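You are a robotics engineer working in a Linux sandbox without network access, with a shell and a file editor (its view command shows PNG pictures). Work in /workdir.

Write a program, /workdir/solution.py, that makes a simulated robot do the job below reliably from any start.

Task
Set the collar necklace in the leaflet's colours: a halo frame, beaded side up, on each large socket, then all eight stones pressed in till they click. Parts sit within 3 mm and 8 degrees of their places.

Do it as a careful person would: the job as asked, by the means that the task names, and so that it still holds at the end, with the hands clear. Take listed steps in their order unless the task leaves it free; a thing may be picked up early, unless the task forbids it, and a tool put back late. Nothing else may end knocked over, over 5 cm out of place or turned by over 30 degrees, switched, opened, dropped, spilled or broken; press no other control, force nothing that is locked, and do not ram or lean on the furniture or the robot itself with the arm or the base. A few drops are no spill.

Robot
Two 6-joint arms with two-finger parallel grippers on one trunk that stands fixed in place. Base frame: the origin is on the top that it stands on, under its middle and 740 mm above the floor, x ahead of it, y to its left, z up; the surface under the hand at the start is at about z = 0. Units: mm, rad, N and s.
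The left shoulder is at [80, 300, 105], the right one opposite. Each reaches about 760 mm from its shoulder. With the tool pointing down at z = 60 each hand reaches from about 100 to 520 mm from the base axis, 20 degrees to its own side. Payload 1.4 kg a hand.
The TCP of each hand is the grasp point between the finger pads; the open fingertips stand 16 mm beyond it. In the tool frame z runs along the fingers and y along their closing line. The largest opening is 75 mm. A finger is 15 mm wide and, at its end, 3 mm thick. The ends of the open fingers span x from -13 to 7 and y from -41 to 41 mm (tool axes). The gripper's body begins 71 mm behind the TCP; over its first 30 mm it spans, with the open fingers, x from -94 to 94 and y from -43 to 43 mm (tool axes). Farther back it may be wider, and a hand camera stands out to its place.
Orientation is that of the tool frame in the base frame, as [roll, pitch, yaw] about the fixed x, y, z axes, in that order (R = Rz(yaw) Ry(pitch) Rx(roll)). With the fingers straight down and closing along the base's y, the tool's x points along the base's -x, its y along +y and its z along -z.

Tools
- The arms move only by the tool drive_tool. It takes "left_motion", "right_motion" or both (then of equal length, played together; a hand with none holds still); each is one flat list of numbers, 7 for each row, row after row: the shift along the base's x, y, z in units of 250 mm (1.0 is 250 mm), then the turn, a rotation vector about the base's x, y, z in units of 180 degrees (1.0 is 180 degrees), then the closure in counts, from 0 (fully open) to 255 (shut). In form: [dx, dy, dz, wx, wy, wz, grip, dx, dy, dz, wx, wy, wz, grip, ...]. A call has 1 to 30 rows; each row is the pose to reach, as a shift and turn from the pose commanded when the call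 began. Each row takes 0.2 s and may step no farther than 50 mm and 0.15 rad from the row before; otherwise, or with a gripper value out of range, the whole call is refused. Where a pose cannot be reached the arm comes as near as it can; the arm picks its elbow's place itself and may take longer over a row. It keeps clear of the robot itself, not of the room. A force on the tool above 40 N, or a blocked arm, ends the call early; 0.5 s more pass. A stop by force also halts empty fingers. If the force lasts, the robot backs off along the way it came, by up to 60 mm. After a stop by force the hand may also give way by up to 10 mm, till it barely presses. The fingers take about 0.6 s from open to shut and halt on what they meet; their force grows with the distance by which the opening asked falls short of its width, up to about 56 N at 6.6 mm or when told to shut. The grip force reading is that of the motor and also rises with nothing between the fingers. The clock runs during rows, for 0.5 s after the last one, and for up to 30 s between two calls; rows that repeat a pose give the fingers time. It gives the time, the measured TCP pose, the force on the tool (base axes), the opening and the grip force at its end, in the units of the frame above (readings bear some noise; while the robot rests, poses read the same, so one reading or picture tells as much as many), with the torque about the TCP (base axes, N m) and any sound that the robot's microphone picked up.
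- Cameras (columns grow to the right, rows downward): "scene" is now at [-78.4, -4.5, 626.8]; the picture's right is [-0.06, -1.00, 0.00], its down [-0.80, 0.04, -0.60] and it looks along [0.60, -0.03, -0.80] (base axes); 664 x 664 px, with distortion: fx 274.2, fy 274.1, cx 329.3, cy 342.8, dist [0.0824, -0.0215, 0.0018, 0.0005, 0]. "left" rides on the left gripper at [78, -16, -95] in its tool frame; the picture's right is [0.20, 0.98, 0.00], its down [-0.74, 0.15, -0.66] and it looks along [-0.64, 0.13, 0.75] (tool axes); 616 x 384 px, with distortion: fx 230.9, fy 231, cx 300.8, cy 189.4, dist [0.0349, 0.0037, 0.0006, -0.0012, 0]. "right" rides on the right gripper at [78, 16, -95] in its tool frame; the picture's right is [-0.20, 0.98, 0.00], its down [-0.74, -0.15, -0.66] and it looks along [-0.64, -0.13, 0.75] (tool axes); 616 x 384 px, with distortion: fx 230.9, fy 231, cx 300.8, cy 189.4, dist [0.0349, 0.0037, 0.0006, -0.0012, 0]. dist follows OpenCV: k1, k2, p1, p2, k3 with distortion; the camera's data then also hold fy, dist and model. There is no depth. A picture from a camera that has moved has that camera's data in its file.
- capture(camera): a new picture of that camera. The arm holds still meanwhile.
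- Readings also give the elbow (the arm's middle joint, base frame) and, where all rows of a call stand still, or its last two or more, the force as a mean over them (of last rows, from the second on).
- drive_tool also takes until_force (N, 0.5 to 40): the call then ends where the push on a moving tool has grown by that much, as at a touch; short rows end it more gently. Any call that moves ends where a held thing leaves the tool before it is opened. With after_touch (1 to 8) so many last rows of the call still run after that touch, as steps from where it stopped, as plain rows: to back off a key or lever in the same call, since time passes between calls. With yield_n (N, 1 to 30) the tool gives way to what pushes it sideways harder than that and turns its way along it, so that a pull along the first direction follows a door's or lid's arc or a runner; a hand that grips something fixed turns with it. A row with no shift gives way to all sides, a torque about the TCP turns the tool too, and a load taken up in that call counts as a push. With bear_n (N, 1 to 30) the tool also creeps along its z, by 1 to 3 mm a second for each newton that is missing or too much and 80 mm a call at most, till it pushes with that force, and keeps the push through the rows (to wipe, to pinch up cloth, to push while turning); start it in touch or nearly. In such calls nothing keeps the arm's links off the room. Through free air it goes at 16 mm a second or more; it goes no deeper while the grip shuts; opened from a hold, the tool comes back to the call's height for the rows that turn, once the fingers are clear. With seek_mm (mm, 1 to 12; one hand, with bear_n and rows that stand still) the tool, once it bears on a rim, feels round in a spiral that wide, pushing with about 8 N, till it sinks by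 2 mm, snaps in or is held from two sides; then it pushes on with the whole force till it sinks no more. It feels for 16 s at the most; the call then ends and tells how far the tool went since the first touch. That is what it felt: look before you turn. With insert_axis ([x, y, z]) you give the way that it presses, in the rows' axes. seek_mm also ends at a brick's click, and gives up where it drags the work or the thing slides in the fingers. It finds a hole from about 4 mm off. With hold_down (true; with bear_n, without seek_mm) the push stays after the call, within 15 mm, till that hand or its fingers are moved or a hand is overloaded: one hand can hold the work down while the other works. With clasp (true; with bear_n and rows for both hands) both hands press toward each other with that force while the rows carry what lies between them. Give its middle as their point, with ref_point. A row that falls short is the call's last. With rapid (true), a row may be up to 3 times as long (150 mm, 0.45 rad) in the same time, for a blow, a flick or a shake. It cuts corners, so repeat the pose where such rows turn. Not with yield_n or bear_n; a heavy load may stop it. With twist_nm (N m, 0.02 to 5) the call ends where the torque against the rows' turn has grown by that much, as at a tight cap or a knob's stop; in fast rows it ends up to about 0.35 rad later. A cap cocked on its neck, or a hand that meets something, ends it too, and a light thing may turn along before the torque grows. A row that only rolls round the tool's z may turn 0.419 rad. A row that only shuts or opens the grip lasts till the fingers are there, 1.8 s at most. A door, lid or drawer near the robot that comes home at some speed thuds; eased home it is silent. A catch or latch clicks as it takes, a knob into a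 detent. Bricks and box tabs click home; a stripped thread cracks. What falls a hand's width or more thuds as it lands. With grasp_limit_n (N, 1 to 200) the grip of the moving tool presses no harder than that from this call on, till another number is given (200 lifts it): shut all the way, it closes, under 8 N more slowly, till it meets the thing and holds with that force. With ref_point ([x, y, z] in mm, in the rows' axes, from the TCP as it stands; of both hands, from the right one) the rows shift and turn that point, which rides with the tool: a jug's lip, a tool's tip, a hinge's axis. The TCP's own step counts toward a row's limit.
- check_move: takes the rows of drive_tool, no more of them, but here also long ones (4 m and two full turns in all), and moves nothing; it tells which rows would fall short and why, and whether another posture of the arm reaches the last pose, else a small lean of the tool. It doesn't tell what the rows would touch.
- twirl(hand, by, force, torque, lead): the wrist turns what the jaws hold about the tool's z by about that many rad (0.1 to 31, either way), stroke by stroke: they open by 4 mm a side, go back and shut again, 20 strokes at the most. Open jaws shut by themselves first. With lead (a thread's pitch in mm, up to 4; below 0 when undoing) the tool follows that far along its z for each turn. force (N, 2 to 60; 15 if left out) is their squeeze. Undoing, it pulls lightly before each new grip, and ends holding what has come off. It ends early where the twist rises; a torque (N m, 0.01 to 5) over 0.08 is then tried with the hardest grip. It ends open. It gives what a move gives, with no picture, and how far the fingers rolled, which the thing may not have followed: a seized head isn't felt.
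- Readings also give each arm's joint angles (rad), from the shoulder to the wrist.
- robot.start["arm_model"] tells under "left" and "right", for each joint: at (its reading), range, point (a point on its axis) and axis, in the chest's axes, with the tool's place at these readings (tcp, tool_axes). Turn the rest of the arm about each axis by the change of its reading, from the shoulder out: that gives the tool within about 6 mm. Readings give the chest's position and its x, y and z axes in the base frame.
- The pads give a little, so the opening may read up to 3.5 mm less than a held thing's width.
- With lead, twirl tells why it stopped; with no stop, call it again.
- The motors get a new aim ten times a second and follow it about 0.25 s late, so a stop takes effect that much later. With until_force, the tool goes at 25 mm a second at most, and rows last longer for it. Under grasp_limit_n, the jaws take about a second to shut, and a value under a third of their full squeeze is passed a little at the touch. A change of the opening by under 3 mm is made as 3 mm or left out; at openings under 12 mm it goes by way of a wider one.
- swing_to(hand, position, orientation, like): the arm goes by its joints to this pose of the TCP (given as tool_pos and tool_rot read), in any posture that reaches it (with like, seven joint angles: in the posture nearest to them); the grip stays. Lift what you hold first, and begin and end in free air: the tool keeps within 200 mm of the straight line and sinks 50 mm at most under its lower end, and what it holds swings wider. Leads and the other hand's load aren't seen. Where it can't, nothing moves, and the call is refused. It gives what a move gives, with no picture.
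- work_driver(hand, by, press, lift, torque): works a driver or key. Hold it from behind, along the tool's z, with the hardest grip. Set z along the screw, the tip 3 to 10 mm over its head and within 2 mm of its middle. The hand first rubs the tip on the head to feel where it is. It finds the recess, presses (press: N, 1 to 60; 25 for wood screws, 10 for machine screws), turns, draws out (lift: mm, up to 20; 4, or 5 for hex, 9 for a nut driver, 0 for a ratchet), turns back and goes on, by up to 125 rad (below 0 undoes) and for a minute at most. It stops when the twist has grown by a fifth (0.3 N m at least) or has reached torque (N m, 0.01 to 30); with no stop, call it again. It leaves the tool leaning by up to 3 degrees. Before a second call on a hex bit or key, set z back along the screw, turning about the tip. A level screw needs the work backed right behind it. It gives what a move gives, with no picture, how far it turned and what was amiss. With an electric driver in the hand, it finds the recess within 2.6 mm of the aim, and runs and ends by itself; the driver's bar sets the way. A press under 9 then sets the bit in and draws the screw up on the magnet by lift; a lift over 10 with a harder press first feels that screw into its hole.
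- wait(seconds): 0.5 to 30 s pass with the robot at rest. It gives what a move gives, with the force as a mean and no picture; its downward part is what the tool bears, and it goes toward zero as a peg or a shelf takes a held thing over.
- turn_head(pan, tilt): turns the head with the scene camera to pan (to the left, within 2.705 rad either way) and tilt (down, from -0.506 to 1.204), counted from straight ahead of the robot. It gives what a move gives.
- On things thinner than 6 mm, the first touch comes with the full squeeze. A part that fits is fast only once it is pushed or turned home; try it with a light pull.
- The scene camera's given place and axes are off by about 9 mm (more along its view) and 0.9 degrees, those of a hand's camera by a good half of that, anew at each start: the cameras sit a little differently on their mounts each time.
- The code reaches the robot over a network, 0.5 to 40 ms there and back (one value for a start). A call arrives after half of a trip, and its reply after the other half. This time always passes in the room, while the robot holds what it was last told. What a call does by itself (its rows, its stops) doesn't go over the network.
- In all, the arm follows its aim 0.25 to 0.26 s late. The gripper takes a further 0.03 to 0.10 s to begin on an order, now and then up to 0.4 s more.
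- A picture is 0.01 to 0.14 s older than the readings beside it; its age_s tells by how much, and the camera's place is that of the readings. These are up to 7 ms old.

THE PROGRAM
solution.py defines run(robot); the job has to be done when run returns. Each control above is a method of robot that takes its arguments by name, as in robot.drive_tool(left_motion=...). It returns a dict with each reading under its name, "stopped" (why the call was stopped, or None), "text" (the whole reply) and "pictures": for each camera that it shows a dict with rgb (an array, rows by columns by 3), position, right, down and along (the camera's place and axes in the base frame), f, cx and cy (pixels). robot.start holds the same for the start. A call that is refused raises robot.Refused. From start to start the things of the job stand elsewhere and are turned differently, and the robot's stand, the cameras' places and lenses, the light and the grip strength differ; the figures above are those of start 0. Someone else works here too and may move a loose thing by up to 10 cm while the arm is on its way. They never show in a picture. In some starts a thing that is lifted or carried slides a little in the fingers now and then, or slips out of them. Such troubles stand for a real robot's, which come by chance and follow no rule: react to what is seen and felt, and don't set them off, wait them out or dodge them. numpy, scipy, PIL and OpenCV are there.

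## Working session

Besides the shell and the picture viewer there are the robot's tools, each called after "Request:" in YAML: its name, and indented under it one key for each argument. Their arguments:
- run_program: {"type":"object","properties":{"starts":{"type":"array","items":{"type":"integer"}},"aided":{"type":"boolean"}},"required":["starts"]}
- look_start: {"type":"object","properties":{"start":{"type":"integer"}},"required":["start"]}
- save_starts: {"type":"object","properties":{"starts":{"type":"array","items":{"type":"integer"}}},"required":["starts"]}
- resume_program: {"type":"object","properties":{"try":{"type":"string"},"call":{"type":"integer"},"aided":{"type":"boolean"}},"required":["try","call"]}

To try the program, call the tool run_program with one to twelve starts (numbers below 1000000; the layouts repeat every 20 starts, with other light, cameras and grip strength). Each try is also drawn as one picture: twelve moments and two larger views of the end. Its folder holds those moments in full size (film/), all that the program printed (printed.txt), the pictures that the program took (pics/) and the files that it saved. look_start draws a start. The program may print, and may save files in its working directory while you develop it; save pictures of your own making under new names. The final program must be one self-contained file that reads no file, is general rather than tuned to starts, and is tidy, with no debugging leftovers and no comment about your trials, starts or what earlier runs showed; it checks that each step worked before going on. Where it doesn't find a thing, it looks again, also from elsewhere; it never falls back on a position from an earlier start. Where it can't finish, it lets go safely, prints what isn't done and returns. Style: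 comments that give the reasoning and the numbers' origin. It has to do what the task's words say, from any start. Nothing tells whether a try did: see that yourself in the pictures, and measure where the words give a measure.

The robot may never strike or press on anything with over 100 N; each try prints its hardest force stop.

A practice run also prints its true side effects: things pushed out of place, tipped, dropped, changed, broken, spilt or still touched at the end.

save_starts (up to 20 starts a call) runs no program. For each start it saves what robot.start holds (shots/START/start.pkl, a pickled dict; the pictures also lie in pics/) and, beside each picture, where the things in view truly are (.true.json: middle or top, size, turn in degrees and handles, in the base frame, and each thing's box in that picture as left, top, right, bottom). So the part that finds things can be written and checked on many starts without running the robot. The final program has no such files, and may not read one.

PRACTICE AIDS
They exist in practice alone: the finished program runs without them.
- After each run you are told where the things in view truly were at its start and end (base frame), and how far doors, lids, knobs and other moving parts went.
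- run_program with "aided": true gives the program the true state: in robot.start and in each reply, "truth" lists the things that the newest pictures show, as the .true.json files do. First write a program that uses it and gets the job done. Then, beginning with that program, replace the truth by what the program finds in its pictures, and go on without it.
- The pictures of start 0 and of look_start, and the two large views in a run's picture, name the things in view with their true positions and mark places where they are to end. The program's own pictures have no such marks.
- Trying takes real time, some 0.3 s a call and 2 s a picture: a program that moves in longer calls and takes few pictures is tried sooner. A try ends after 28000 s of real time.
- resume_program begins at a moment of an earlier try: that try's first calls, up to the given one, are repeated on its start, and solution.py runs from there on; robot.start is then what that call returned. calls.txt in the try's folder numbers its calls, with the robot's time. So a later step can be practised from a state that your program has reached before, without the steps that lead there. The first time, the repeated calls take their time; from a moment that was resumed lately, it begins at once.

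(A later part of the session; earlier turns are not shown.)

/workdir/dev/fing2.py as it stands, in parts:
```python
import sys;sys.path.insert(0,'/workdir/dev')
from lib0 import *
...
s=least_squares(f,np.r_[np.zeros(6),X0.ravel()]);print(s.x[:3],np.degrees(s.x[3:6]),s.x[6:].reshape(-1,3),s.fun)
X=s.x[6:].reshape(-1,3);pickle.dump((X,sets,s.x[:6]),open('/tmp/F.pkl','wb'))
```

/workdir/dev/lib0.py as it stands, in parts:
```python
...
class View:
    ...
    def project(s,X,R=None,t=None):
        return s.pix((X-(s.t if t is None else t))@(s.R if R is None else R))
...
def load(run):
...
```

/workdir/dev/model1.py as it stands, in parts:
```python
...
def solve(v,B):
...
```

View /tmp/a.png

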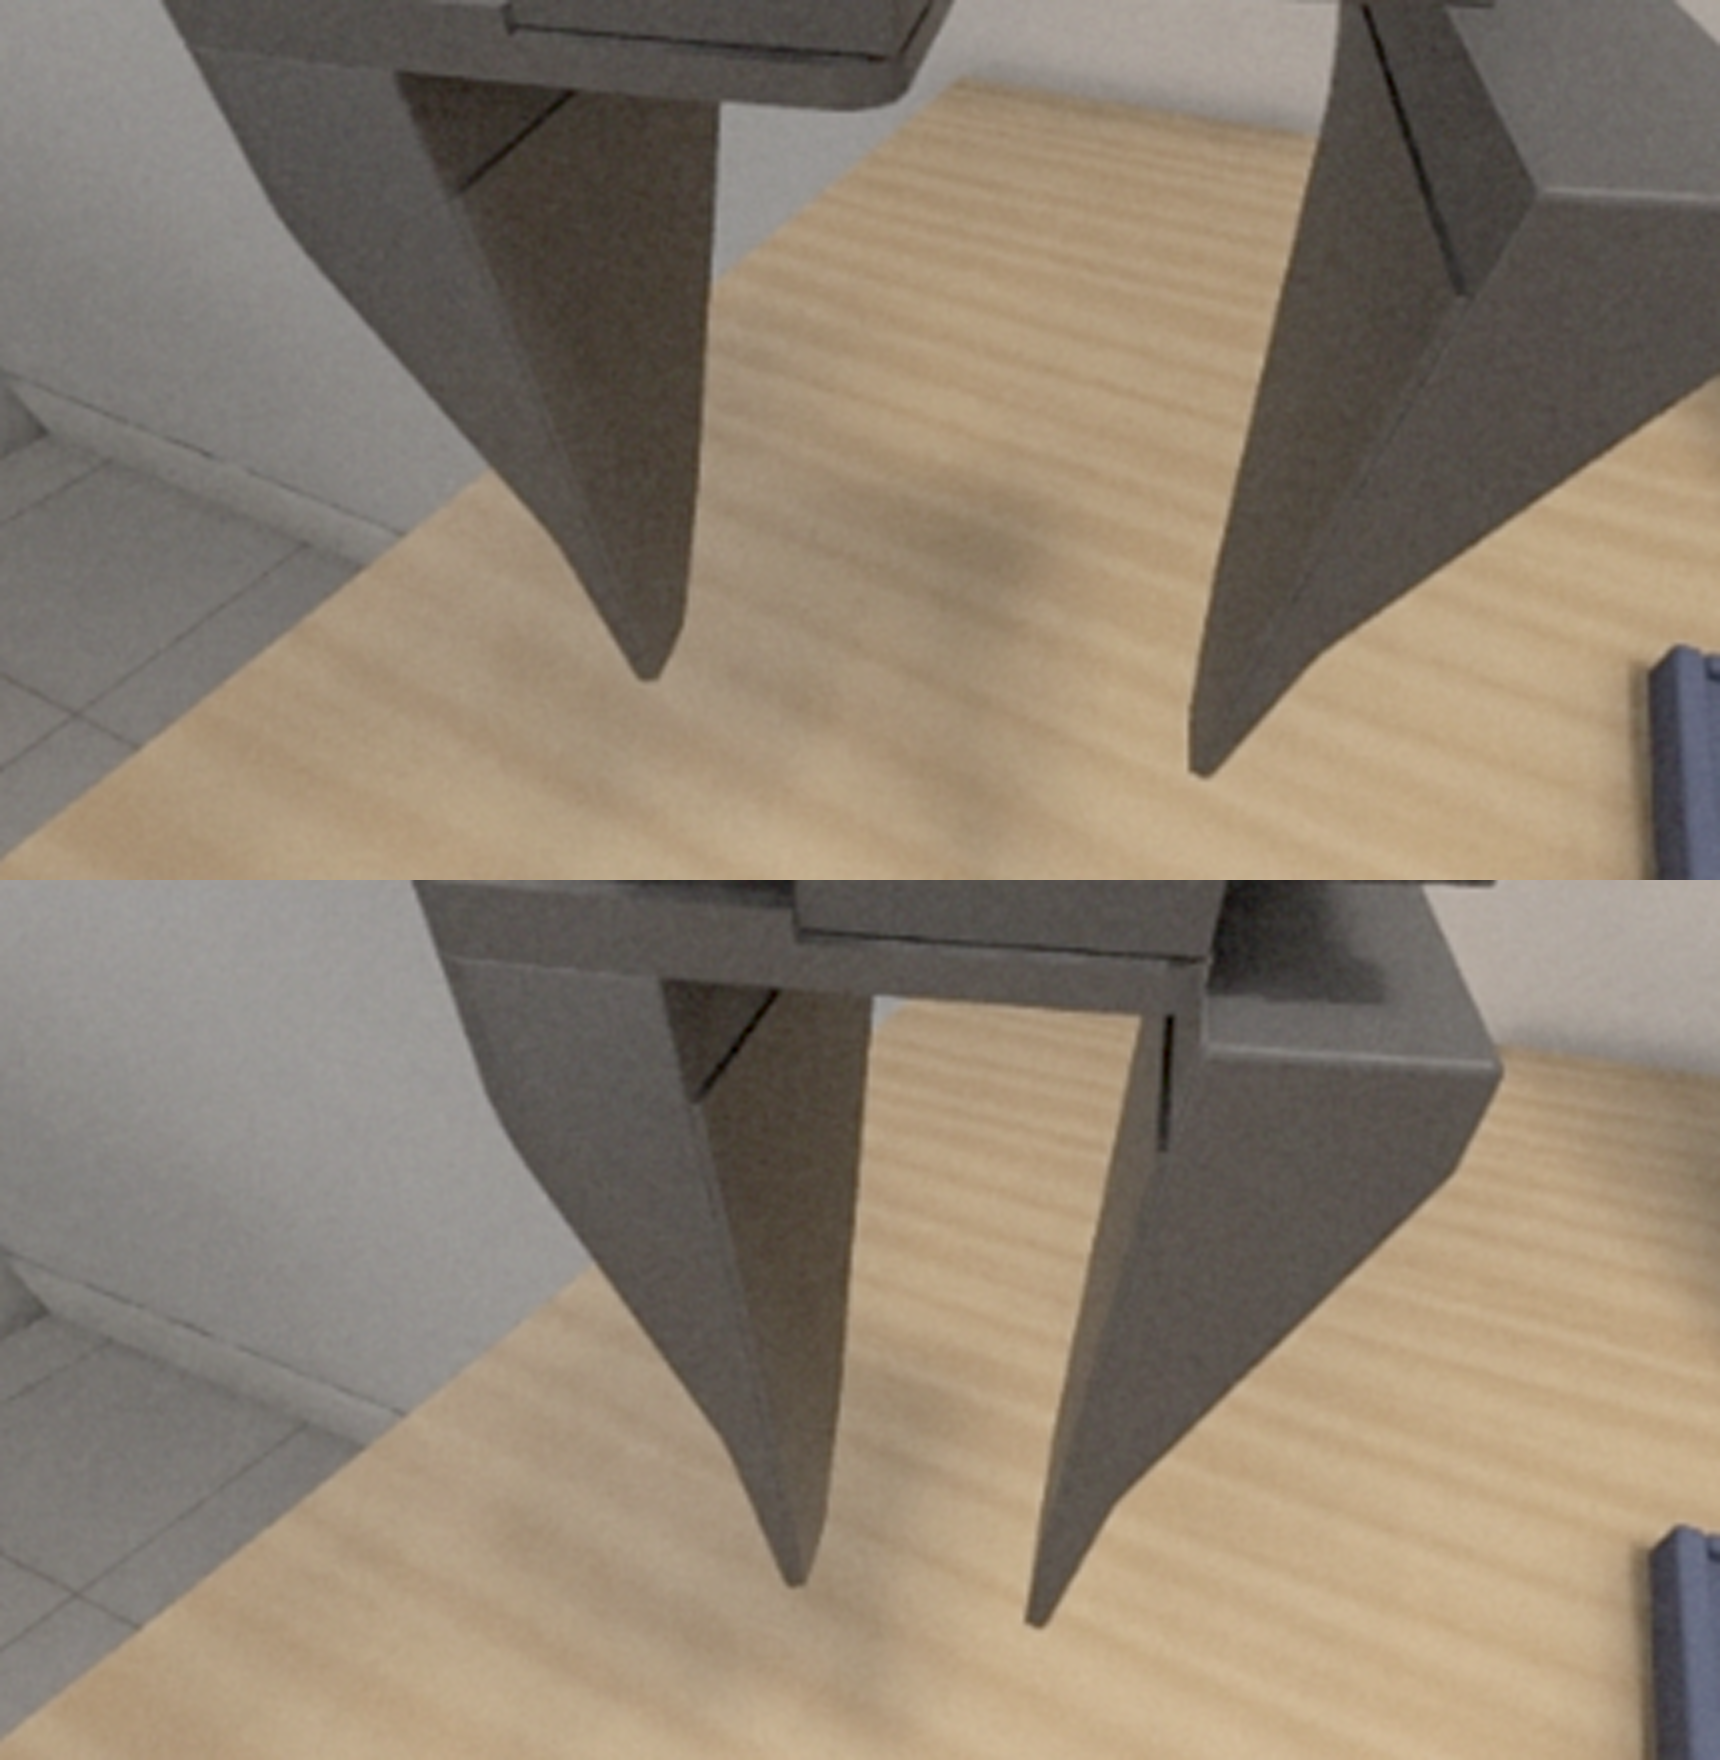

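```bash
cd /workdir; cat > dev/fing3.py <<'E'
import sys;sys.path.insert(0,'/workdir/dev')
from lib0 import *
from scipy.ndimage import gaussian_filter1d
X,sets,m0=pickle.load(open('/tmp/F.pkl','rb'))
up=lambda a,b,o=0:[615-(90+(a+.5)/4-.5),383-(40+(b-o+.5)/4-.5)]
pk=[(0,0,1,'A2',78,367),(0,0,1,'A1',527,682),(0,0,1,'A0',634,803),(0,0,1,'C0',650,798),(0,0,1,'B0',649,760),(0,0,-1,'A1',1283,577),(0,0,-1,'A0',1203,698),(0,0,-1,'C0',1182,698),(0,0,-1,'B0',1153,637),(0,0,1,'B2',505,80),(0,0,-1,'B2',1117,137),(0,0,-1,'A2',1567,270),
(0,3,1,'A2',418,1218),(0,3,1,'A1',732,1530),(0,3,1,'A0',799,1650),(0,3,1,'C0',815,1648),(0,3,-1,'A1',1122,1467),(0,3,-1,'A0',1054,1605),(0,3,-1,'C0',1037,1605),(0,3,-1,'B0',1012,1545),(0,3,-1,'A2',1345,1185),
(1,0,1,'A1',1322,657),(1,0,1,'A0',1208,777),(1,0,1,'C0',1190,770),(1,0,1,'B0',1190,722),(1,0,-1,'A1',555,543),(1,0,-1,'A0',640,680),(1,0,-1,'C0',658,680),(1,0,-1,'B0',685,618),(1,0,-1,'A2',300,250),
(1,3,1,'A2',1453,1172),(1,3,1,'A1',1115,1503),(1,3,1,'A0',1042,1628),(1,3,1,'C0',1026,1622),(1,3,-1,'A1',725,1440),(1,3,-1,'A0',788,1585),(1,3,-1,'C0',806,1585),(1,3,-1,'B0',828,1520)]
N=['B2','B0','C0','A0','A1','A2']
def f(x):
    X=x[12:].reshape(2,-1,3);o=[]
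    for k,i,s,n,a,b in pk:
        v=sets[k][i];p=X[int(s<0),N.index(n)].copy();p[1]=(1-2*k)*s*(p[1]+v.w/2);m=x[6*k:6*k+6]
        o+=list((v.project(p,Ro.from_rotvec(m[3:6]).as_matrix()@v.R,v.t+m[:3])-up(a,b,880*(i>0)))*(.1 if n=='B2' else 1))
    return np.r_[o,x[:3]*.05,x[3:6]*10,x[6:9]*.05,x[9:12]*10,X[:,0,1]]
s=least_squares(f,np.r_[np.zeros(12),X.ravel(),X.ravel()],loss='soft_l1');print(s.x[:3],np.degrees(s.x[3:6]),s.x[6:9],np.degrees(s.x[9:12]));print(s.x[12:].reshape(2,-1,3),s.fun)
pickle.dump(s.x,open('/tmp/F3.pkl','wb'))
E
python3 dev/fing3.py
```

```text
[-1.85  3.18 -0.86] [ 0.44 -0.11  0.65] [1.85 3.18 0.86] [-0.64  0.11 -0.4 ]
[[[-49.28   0.   -53.84]
  [  6.8   -2.55   5.18]
  [  7.66  -0.85  13.69]
  [  7.91   1.38  13.81]
  [  8.41   6.87 -14.31]
  [  8.63  24.64 -56.34]]

 [[-43.31   0.   -44.17]
  [ -1.62   0.39  10.12]
  [  8.05   1.35  12.82]
  [  9.68   3.21  11.15]
  [  5.56  10.47 -10.77]
  [ 10.13  21.74 -50.73]]] [-0.01 -0.18 -0.16 -0.7   0.12  0.04 -0.12  0.12 -0.45  1.3  -0.63  3.74  0.2  -0.27 -0.06 -0.3  -0.1  -0.18  0.    0.   -0.    0.   -0.04 -0.57 -0.03  0.35 -0.02 -0.38
  0.08 -0.55  0.11  0.21  0.13 -0.45  0.17 -0.27  0.4  -0.19  0.37  0.71  0.11  0.71 -0.01  1.1   0.07  0.28 -0.15 -0.2  -0.46 -1.31 -1.29  0.32  0.24  0.27 -0.02  0.2
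  0.08 -0.14  0.07 -0.1  -0.04 -0.14 -0.16  0.19  0.13  0.17  0.13 -0.13  0.4  -1.53  0.14  0.26  0.36  0.29  0.17 -0.28 -0.09  0.16 -0.04  0.08 -0.02  0.11  0.09  0.16
  0.04 -0.11  0.02 -0.07  0.    0.  ]
```

```bash
cd /workdir; cat > dev/fing4.py <<'E'
import sys;sys.path.insert(0,'/workdir/dev')
from lib0 import *
X,sets,m0=pickle.load(open('/tmp/F.pkl','rb'))
# rectify: columns = slope along y, rows = epipolar angle
out=[]
for W in sets[:2]:
  row=[]
  for v in W[:7]:
    ph=np.radians(np.arange(50,28,-.04));u=np.arange(.45,-.6,-.0007)*(1 if v.h=='right' else -1)
    D=np.stack(np.broadcast_arrays(-np.sin(ph)[:,None],u[None],np.cos(ph)[:,None]),-1)
    uv=v.project(v.t+D*100).astype('f4');im=cv2.remap(v.rgb,uv[...,0],uv[...,1],cv2.INTER_CUBIC)
    row.append(im)
  a=np.min([r for r in (row[0],row[2],row[4],)],0);b=np.min([row[1],row[3],row[6]],0)
  out+=[a,b]
cv2.imwrite('/tmp/a.png',cv2.resize(np.vstack(out)[...,::-1],None,fx=.9,fy=.9))
E
python3 dev/fing4.py
```

```text
(no output)
```

View /tmp/a.png

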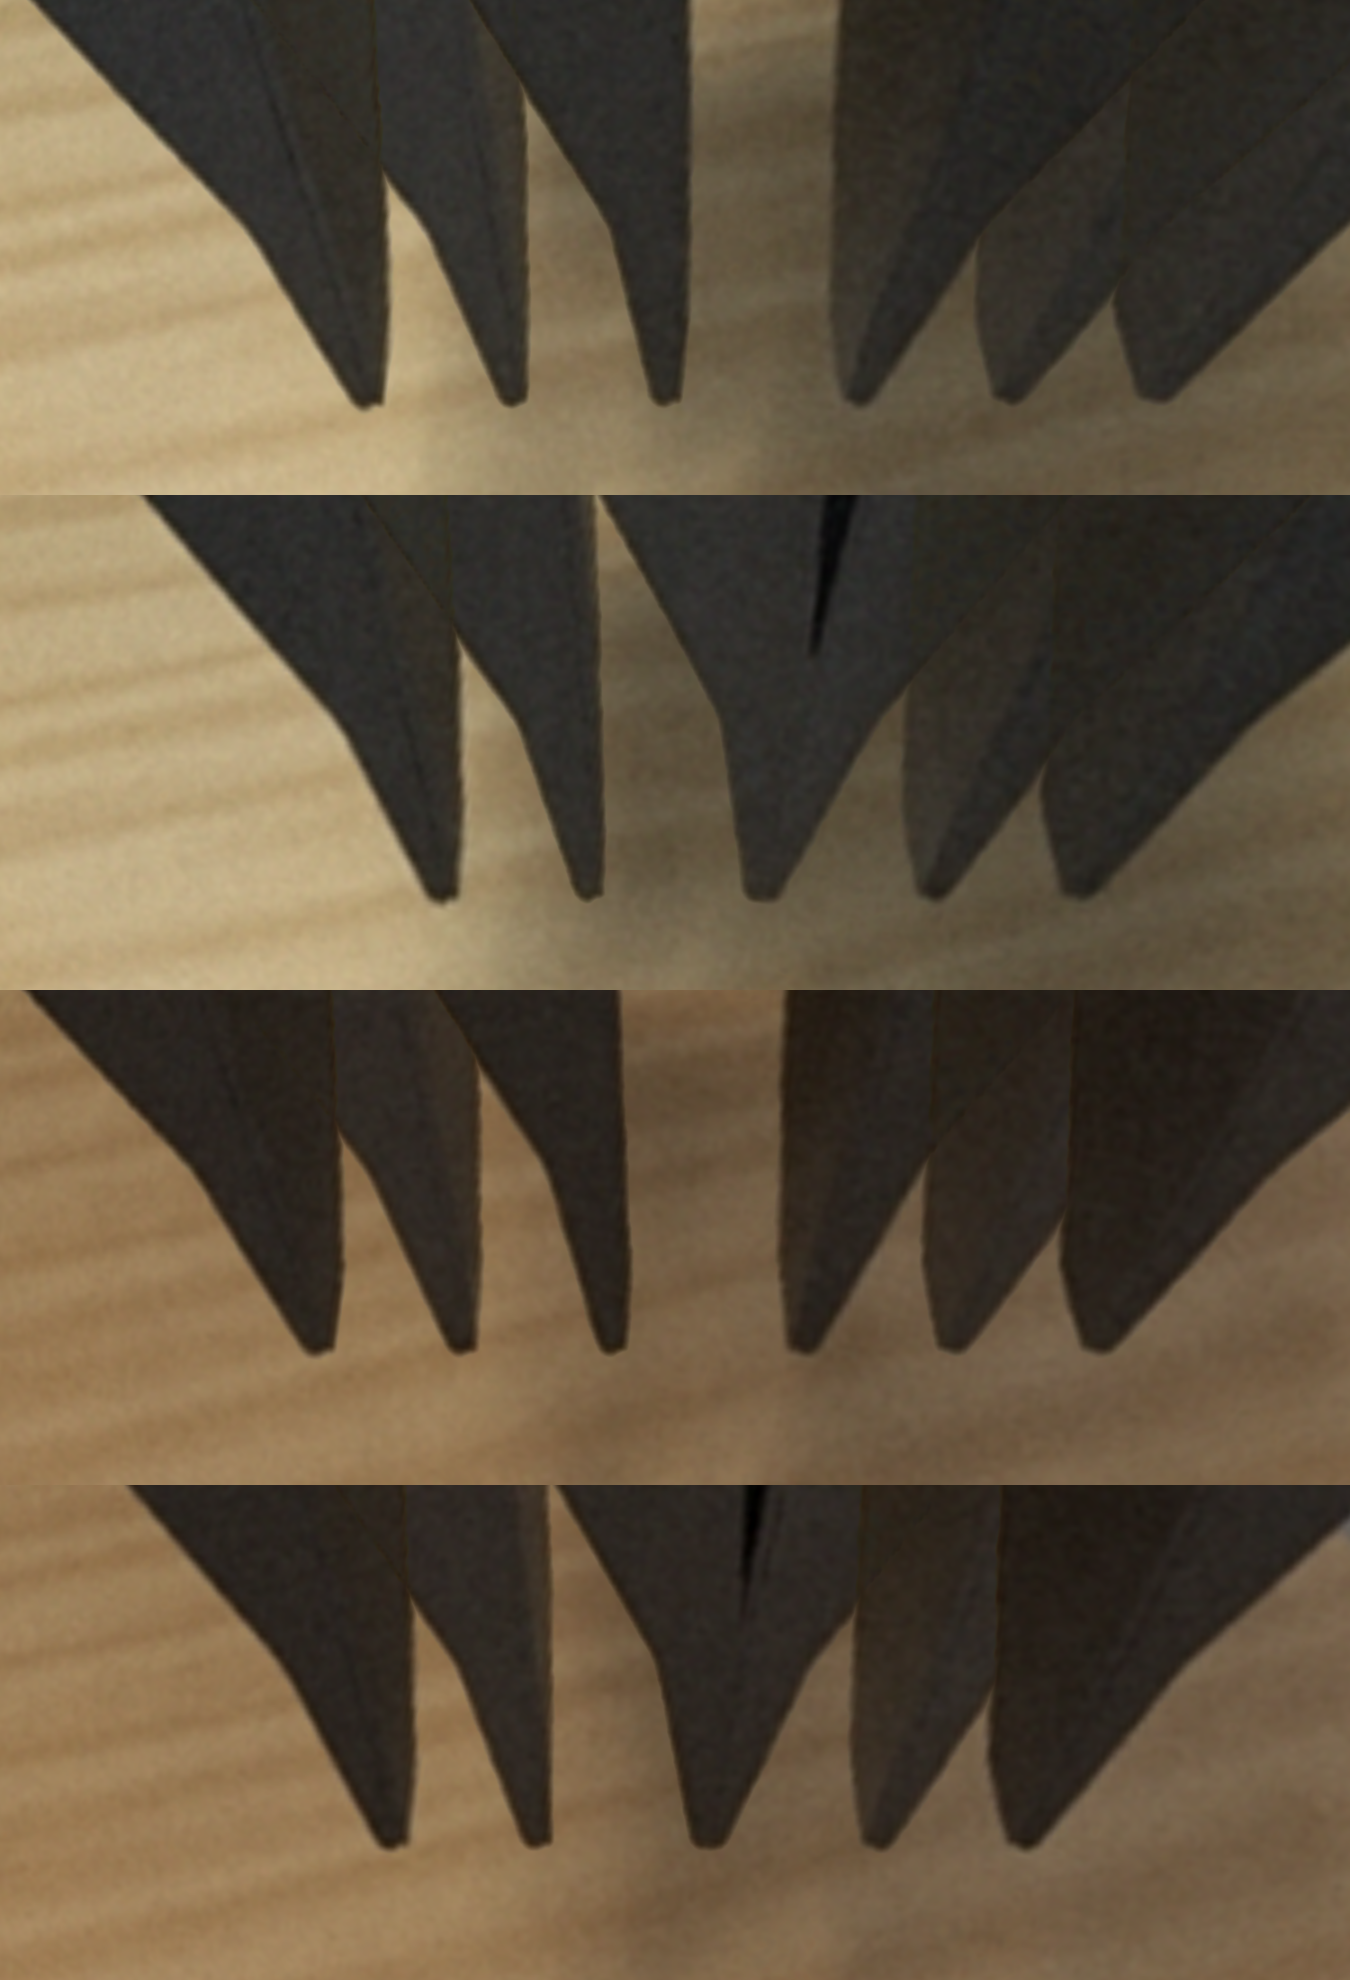

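```bash
cd /workdir; cat > dev/fing5.py <<'E'
import sys;sys.path.insert(0,'/workdir/dev')
from lib0 import *
from scipy.ndimage import gaussian_filter1d
X,sets,m0=pickle.load(open('/tmp/F.pkl','rb'))
for s in range(20):
    st=pickle.load(open(f'/workdir/shots/{s}/start.pkl','rb'))
    for h in ('left','right'):
        v=View(st['pictures'][h]);v.h=h;Rm=Ro.from_euler('xyz',st[h+'_tool_rot']).as_matrix();v.t=Rm.T@(v.t-st[h+'_tool_pos']);v.R=Rm.T@v.R;v.w=st[h+'_grip_width'];sets.append([v])
X=np.array([[-40,0,-35],[-2,0,14.5],[7,0,14.5],[7,2,14.5],[8,7,-12],[9,22,-48]],float)
NP=[30,3,2,14,24]
def pts(X,w):
    P=[];T=[];S=[];K=[]
    for s in (1,-1):
        Y=X.copy();Y[:,1]=s*(Y[:,1]+w/2)
        for k,(a,b,n) in enumerate(zip(Y,Y[1:],NP)):
            u=np.linspace(.08,.92,n)[:,None] if n>3 else np.linspace(.3,.7,n)[:,None]
            P.append(a+u*(b-a));T.append(np.tile((b-a)*s/np.linalg.norm(b-a),(n,1)));K+=[k]*n;S+=[s]*n
    return np.concatenate(P),np.concatenate(T),np.array(K),np.array(S)
def pose(v,m): return Ro.from_rotvec(m[3:]).as_matrix()@v.R,v.t+m[:3]
def meas(v,m,X,reach):
    P,T,K,S=pts(X,v.w);R,t=pose(v,m);uv=v.project(P,R,t);d=v.project(P+.1*T,R,t)-uv;n=np.c_[d[:,1],-d[:,0]];n/=np.linalg.norm(n,axis=1)[:,None]
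    s=np.arange(-reach-2,reach+2.01,.25);Q=(uv[:,None]+s[None,:,None]*n[:,None]).astype('f4');I=cv2.remap(v.rgb.astype('f4').max(2),Q[...,0],Q[...,1],cv2.INTER_CUBIC)
    d=SG*gaussian_filter1d(I,2,axis=1,order=1)*4
    j=d[:,8:-8].argmax(1)+8;i=np.arange(len(j));a,b,c=d[i,j-1],d[i,j],d[i,j+1]
    off=s[j]+.125*(a-c)/np.minimum(a-2*b+c,-1e-6);ok=(j>8)&(j<len(s)-9)&(b>8)
    ok&=(K>1)|((S*(S*v.w/2-t[1])>1)&(v.w>5))
    return ok,uv+off[:,None]*n,n
M=np.zeros((len(sets),6));SG=1
def fitm(k,X,reaches):
    for r in reaches:
        E=[meas(v,M[k],X,r) for v in sets[k]];PP=[pts(X,v.w)[0] for v in sets[k]]
        f=lambda m:np.r_[np.concatenate([((v.project(P[ok],*pose(v,m))-uv[ok])*n[ok]).sum(1) for v,P,(ok,uv,n) in zip(sets[k],PP,E)]),m[:3]*.05*r,m[3:]*10*r]
        s=least_squares(f,M[k],loss='cauchy',f_scale=r/4);M[k]=s.x
    return E,s.fun
ok,uv,n=meas(sets[0][0],M[0],X,10);a=ok.sum();SG=-1;b=meas(sets[0][0],M[0],X,10)[0].sum();SG=1 if a>b else -1;print(a,b)
for it in range(6):
    EE=[fitm(k,X,(14,8,4,3) if it<3 else (4,2,1.5)) for k in range(len(sets))]
    use=[k for k in range(len(sets)) if k<6 or (it>1 and np.median(np.abs(EE[k][1]))<.3)]
    def res(k,X,m): return np.concatenate([((v.project(pts(X,v.w)[0][ok],*pose(v,m))-uv[ok])*n[ok]).sum(1) for v,(ok,uv,n) in zip(sets[k],EE[k][0])])
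    for _ in range(4):
        H=np.zeros((18+6*len(use),)*2);g=np.zeros(len(H))
        for i,k in enumerate(use):
            r=res(k,X,M[k]);Jm=np.array([(res(k,X+1e-5*e[:18].reshape(6,3),M[k]+1e-5*e[18:])-r)/1e-5 for e in np.eye(24)]).T
            w=1/(1+(r/(.3 if it>1 else 1))**2)/.2**2/4;idx=np.r_[0:18,18+6*i:24+6*i];H[np.ix_(idx,idx)]+=Jm.T@(Jm*w[:,None]);g[idx]+=Jm.T@(w*r)
            pw=np.r_[[1/9]*3,[1/.01**2]*3];H[idx[18:],idx[18:]]+=pw;g[idx[18:]]+=pw*M[k]
        H[range(18),range(18)]+=.3;H[2,2]+=1e6;H[17,17]+=1e6
        d=-np.linalg.solve(H,g);X=X+d[:18].reshape(6,3);M[use]+=d[18:].reshape(-1,6)
    print(len(use),X.ravel(),[round(float(np.median(np.abs(res(k,X,M[k])))),2) for k in use[:12]])
print(M[use,:3].mean(0),M[use,:3].std(0),np.degrees(M[use,3:].std(0)));print(np.c_[M[:6,:3],np.degrees(M[:6,3:])])
for v,(ok,uv,n) in zip(sets[0],EE[0][0]):
    P,T,K,S=pts(X,v.w);r=((v.project(P,*pose(v,M[0]))-uv)*n).sum(1);print(v.w,np.array([np.median(r[ok&(K==k)&(S==s)]) if (ok&(K==k)&(S==s)).any() else np.nan for s in (1,-1) for k in range(5)]))
for h in ('right','left'):
    W=[s[0] for s in sets if s[0].h==h];print(h,np.mean([v.t for v in W],0),np.std([v.t for v in W],0))
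E
python3 dev/fing5.py
```

```text
145 4
6 [-45.98   1.82 -35.    -3.74  -0.4   11.86   7.16   0.47  14.02   8.54   2.64  12.92   8.65   7.49 -14.89   8.6   21.29 -48.  ] [0.14, 0.15, 0.13, 0.16, 0.17, 0.15]
6 [-45.97   2.02 -35.    -4.57  -0.38  10.83   7.02   0.32  12.9    8.08   2.63  12.3    8.23   7.45 -15.52   8.26  20.96 -48.  ] [0.13, 0.13, 0.11, 0.14, 0.16, 0.14]
46 [-50.88   2.27 -35.    -6.27  -0.42  14.56   5.02   0.45  16.96   6.22   2.71  16.41   6.36   7.55 -11.43   6.42  22.76 -48.  ] [0.1, 0.09, 0.08, 0.12, 0.12, 0.1, 0.07, 0.08, 0.06, 0.1, 0.12, 0.1]
46 [-50.85   2.31 -35.    -6.36  -0.45  14.42   4.97   0.46  16.93   6.19   2.72  16.38   6.31   7.58 -11.45   6.35  22.81 -48.  ] [0.08, 0.08, 0.07, 0.11, 0.11, 0.09, 0.07, 0.07, 0.07, 0.1, 0.11, 0.1]
46 [-50.86   2.31 -35.    -6.37  -0.45  14.39   4.96   0.46  16.95   6.19   2.72  16.37   6.31   7.58 -11.45   6.35  22.81 -48.  ] [0.09, 0.08, 0.08, 0.11, 0.11, 0.09, 0.07, 0.06, 0.07, 0.09, 0.11, 0.1]
46 [-50.86   2.31 -35.    -6.38  -0.45  14.39   4.95   0.47  16.96   6.19   2.72  16.37   6.31   7.58 -11.45   6.35  22.81 -48.  ] [0.08, 0.08, 0.08, 0.11, 0.11, 0.09, 0.07, 0.07, 0.07, 0.1, 0.11, 0.09]
[ 0.    0.59 -0.  ] [4.25 2.65 5.47] [0.35 0.28 0.24]
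[[-4.03  2.76  1.94 -0.14 -0.18  0.32]
 [-0.04  3.64  3.69 -0.01 -0.14 -0.05]
 [ 1.95  2.61 -2.91  0.16 -0.39 -0.11]
 [-1.14  4.82 11.53  0.29  0.09 -0.42]
 [-6.17  1.3   8.78  0.48 -0.02 -0.29]
 [ 1.29  2.47  1.39  0.04  0.1  -0.12]]
75.0 [ 0.06  0.05 -0.02  0.02 -0.05 -0.03  0.04  0.29 -0.04 -0.04]
60.0 [-0.07 -0.02  0.05  0.06  0.03 -0.04  0.02 -0.   -0.   -0.05]
46.1 [-0.13  0.06 -0.06  0.16  0.21 -0.15 -0.2   0.16  0.09  0.07]
30.9 [  nan   nan -0.15 -0.14 -0.03  0.01  0.1   0.02 -0.1  -0.1 ]
16.0 [  nan   nan -0.15 -0.07  0.07 -0.1   0.1   0.04  0.05  0.03]
8.0 [  nan   nan -0.28 -0.15  0.01 -0.06  0.03 -0.09 -0.02  0.05]
0.0 [  nan   nan -0.61   nan   nan   nan   nan -0.19   nan   nan]
74.6 [ 0.05  0.03  0.04 -0.01 -0.07  0.05 -0.01  0.23 -0.05 -0.03]
right [ 77.94  16.02 -94.18] [0.78 0.6  0.23]
left [ 78.03 -16.16 -94.78] [0.77 0.49 0.51]
```

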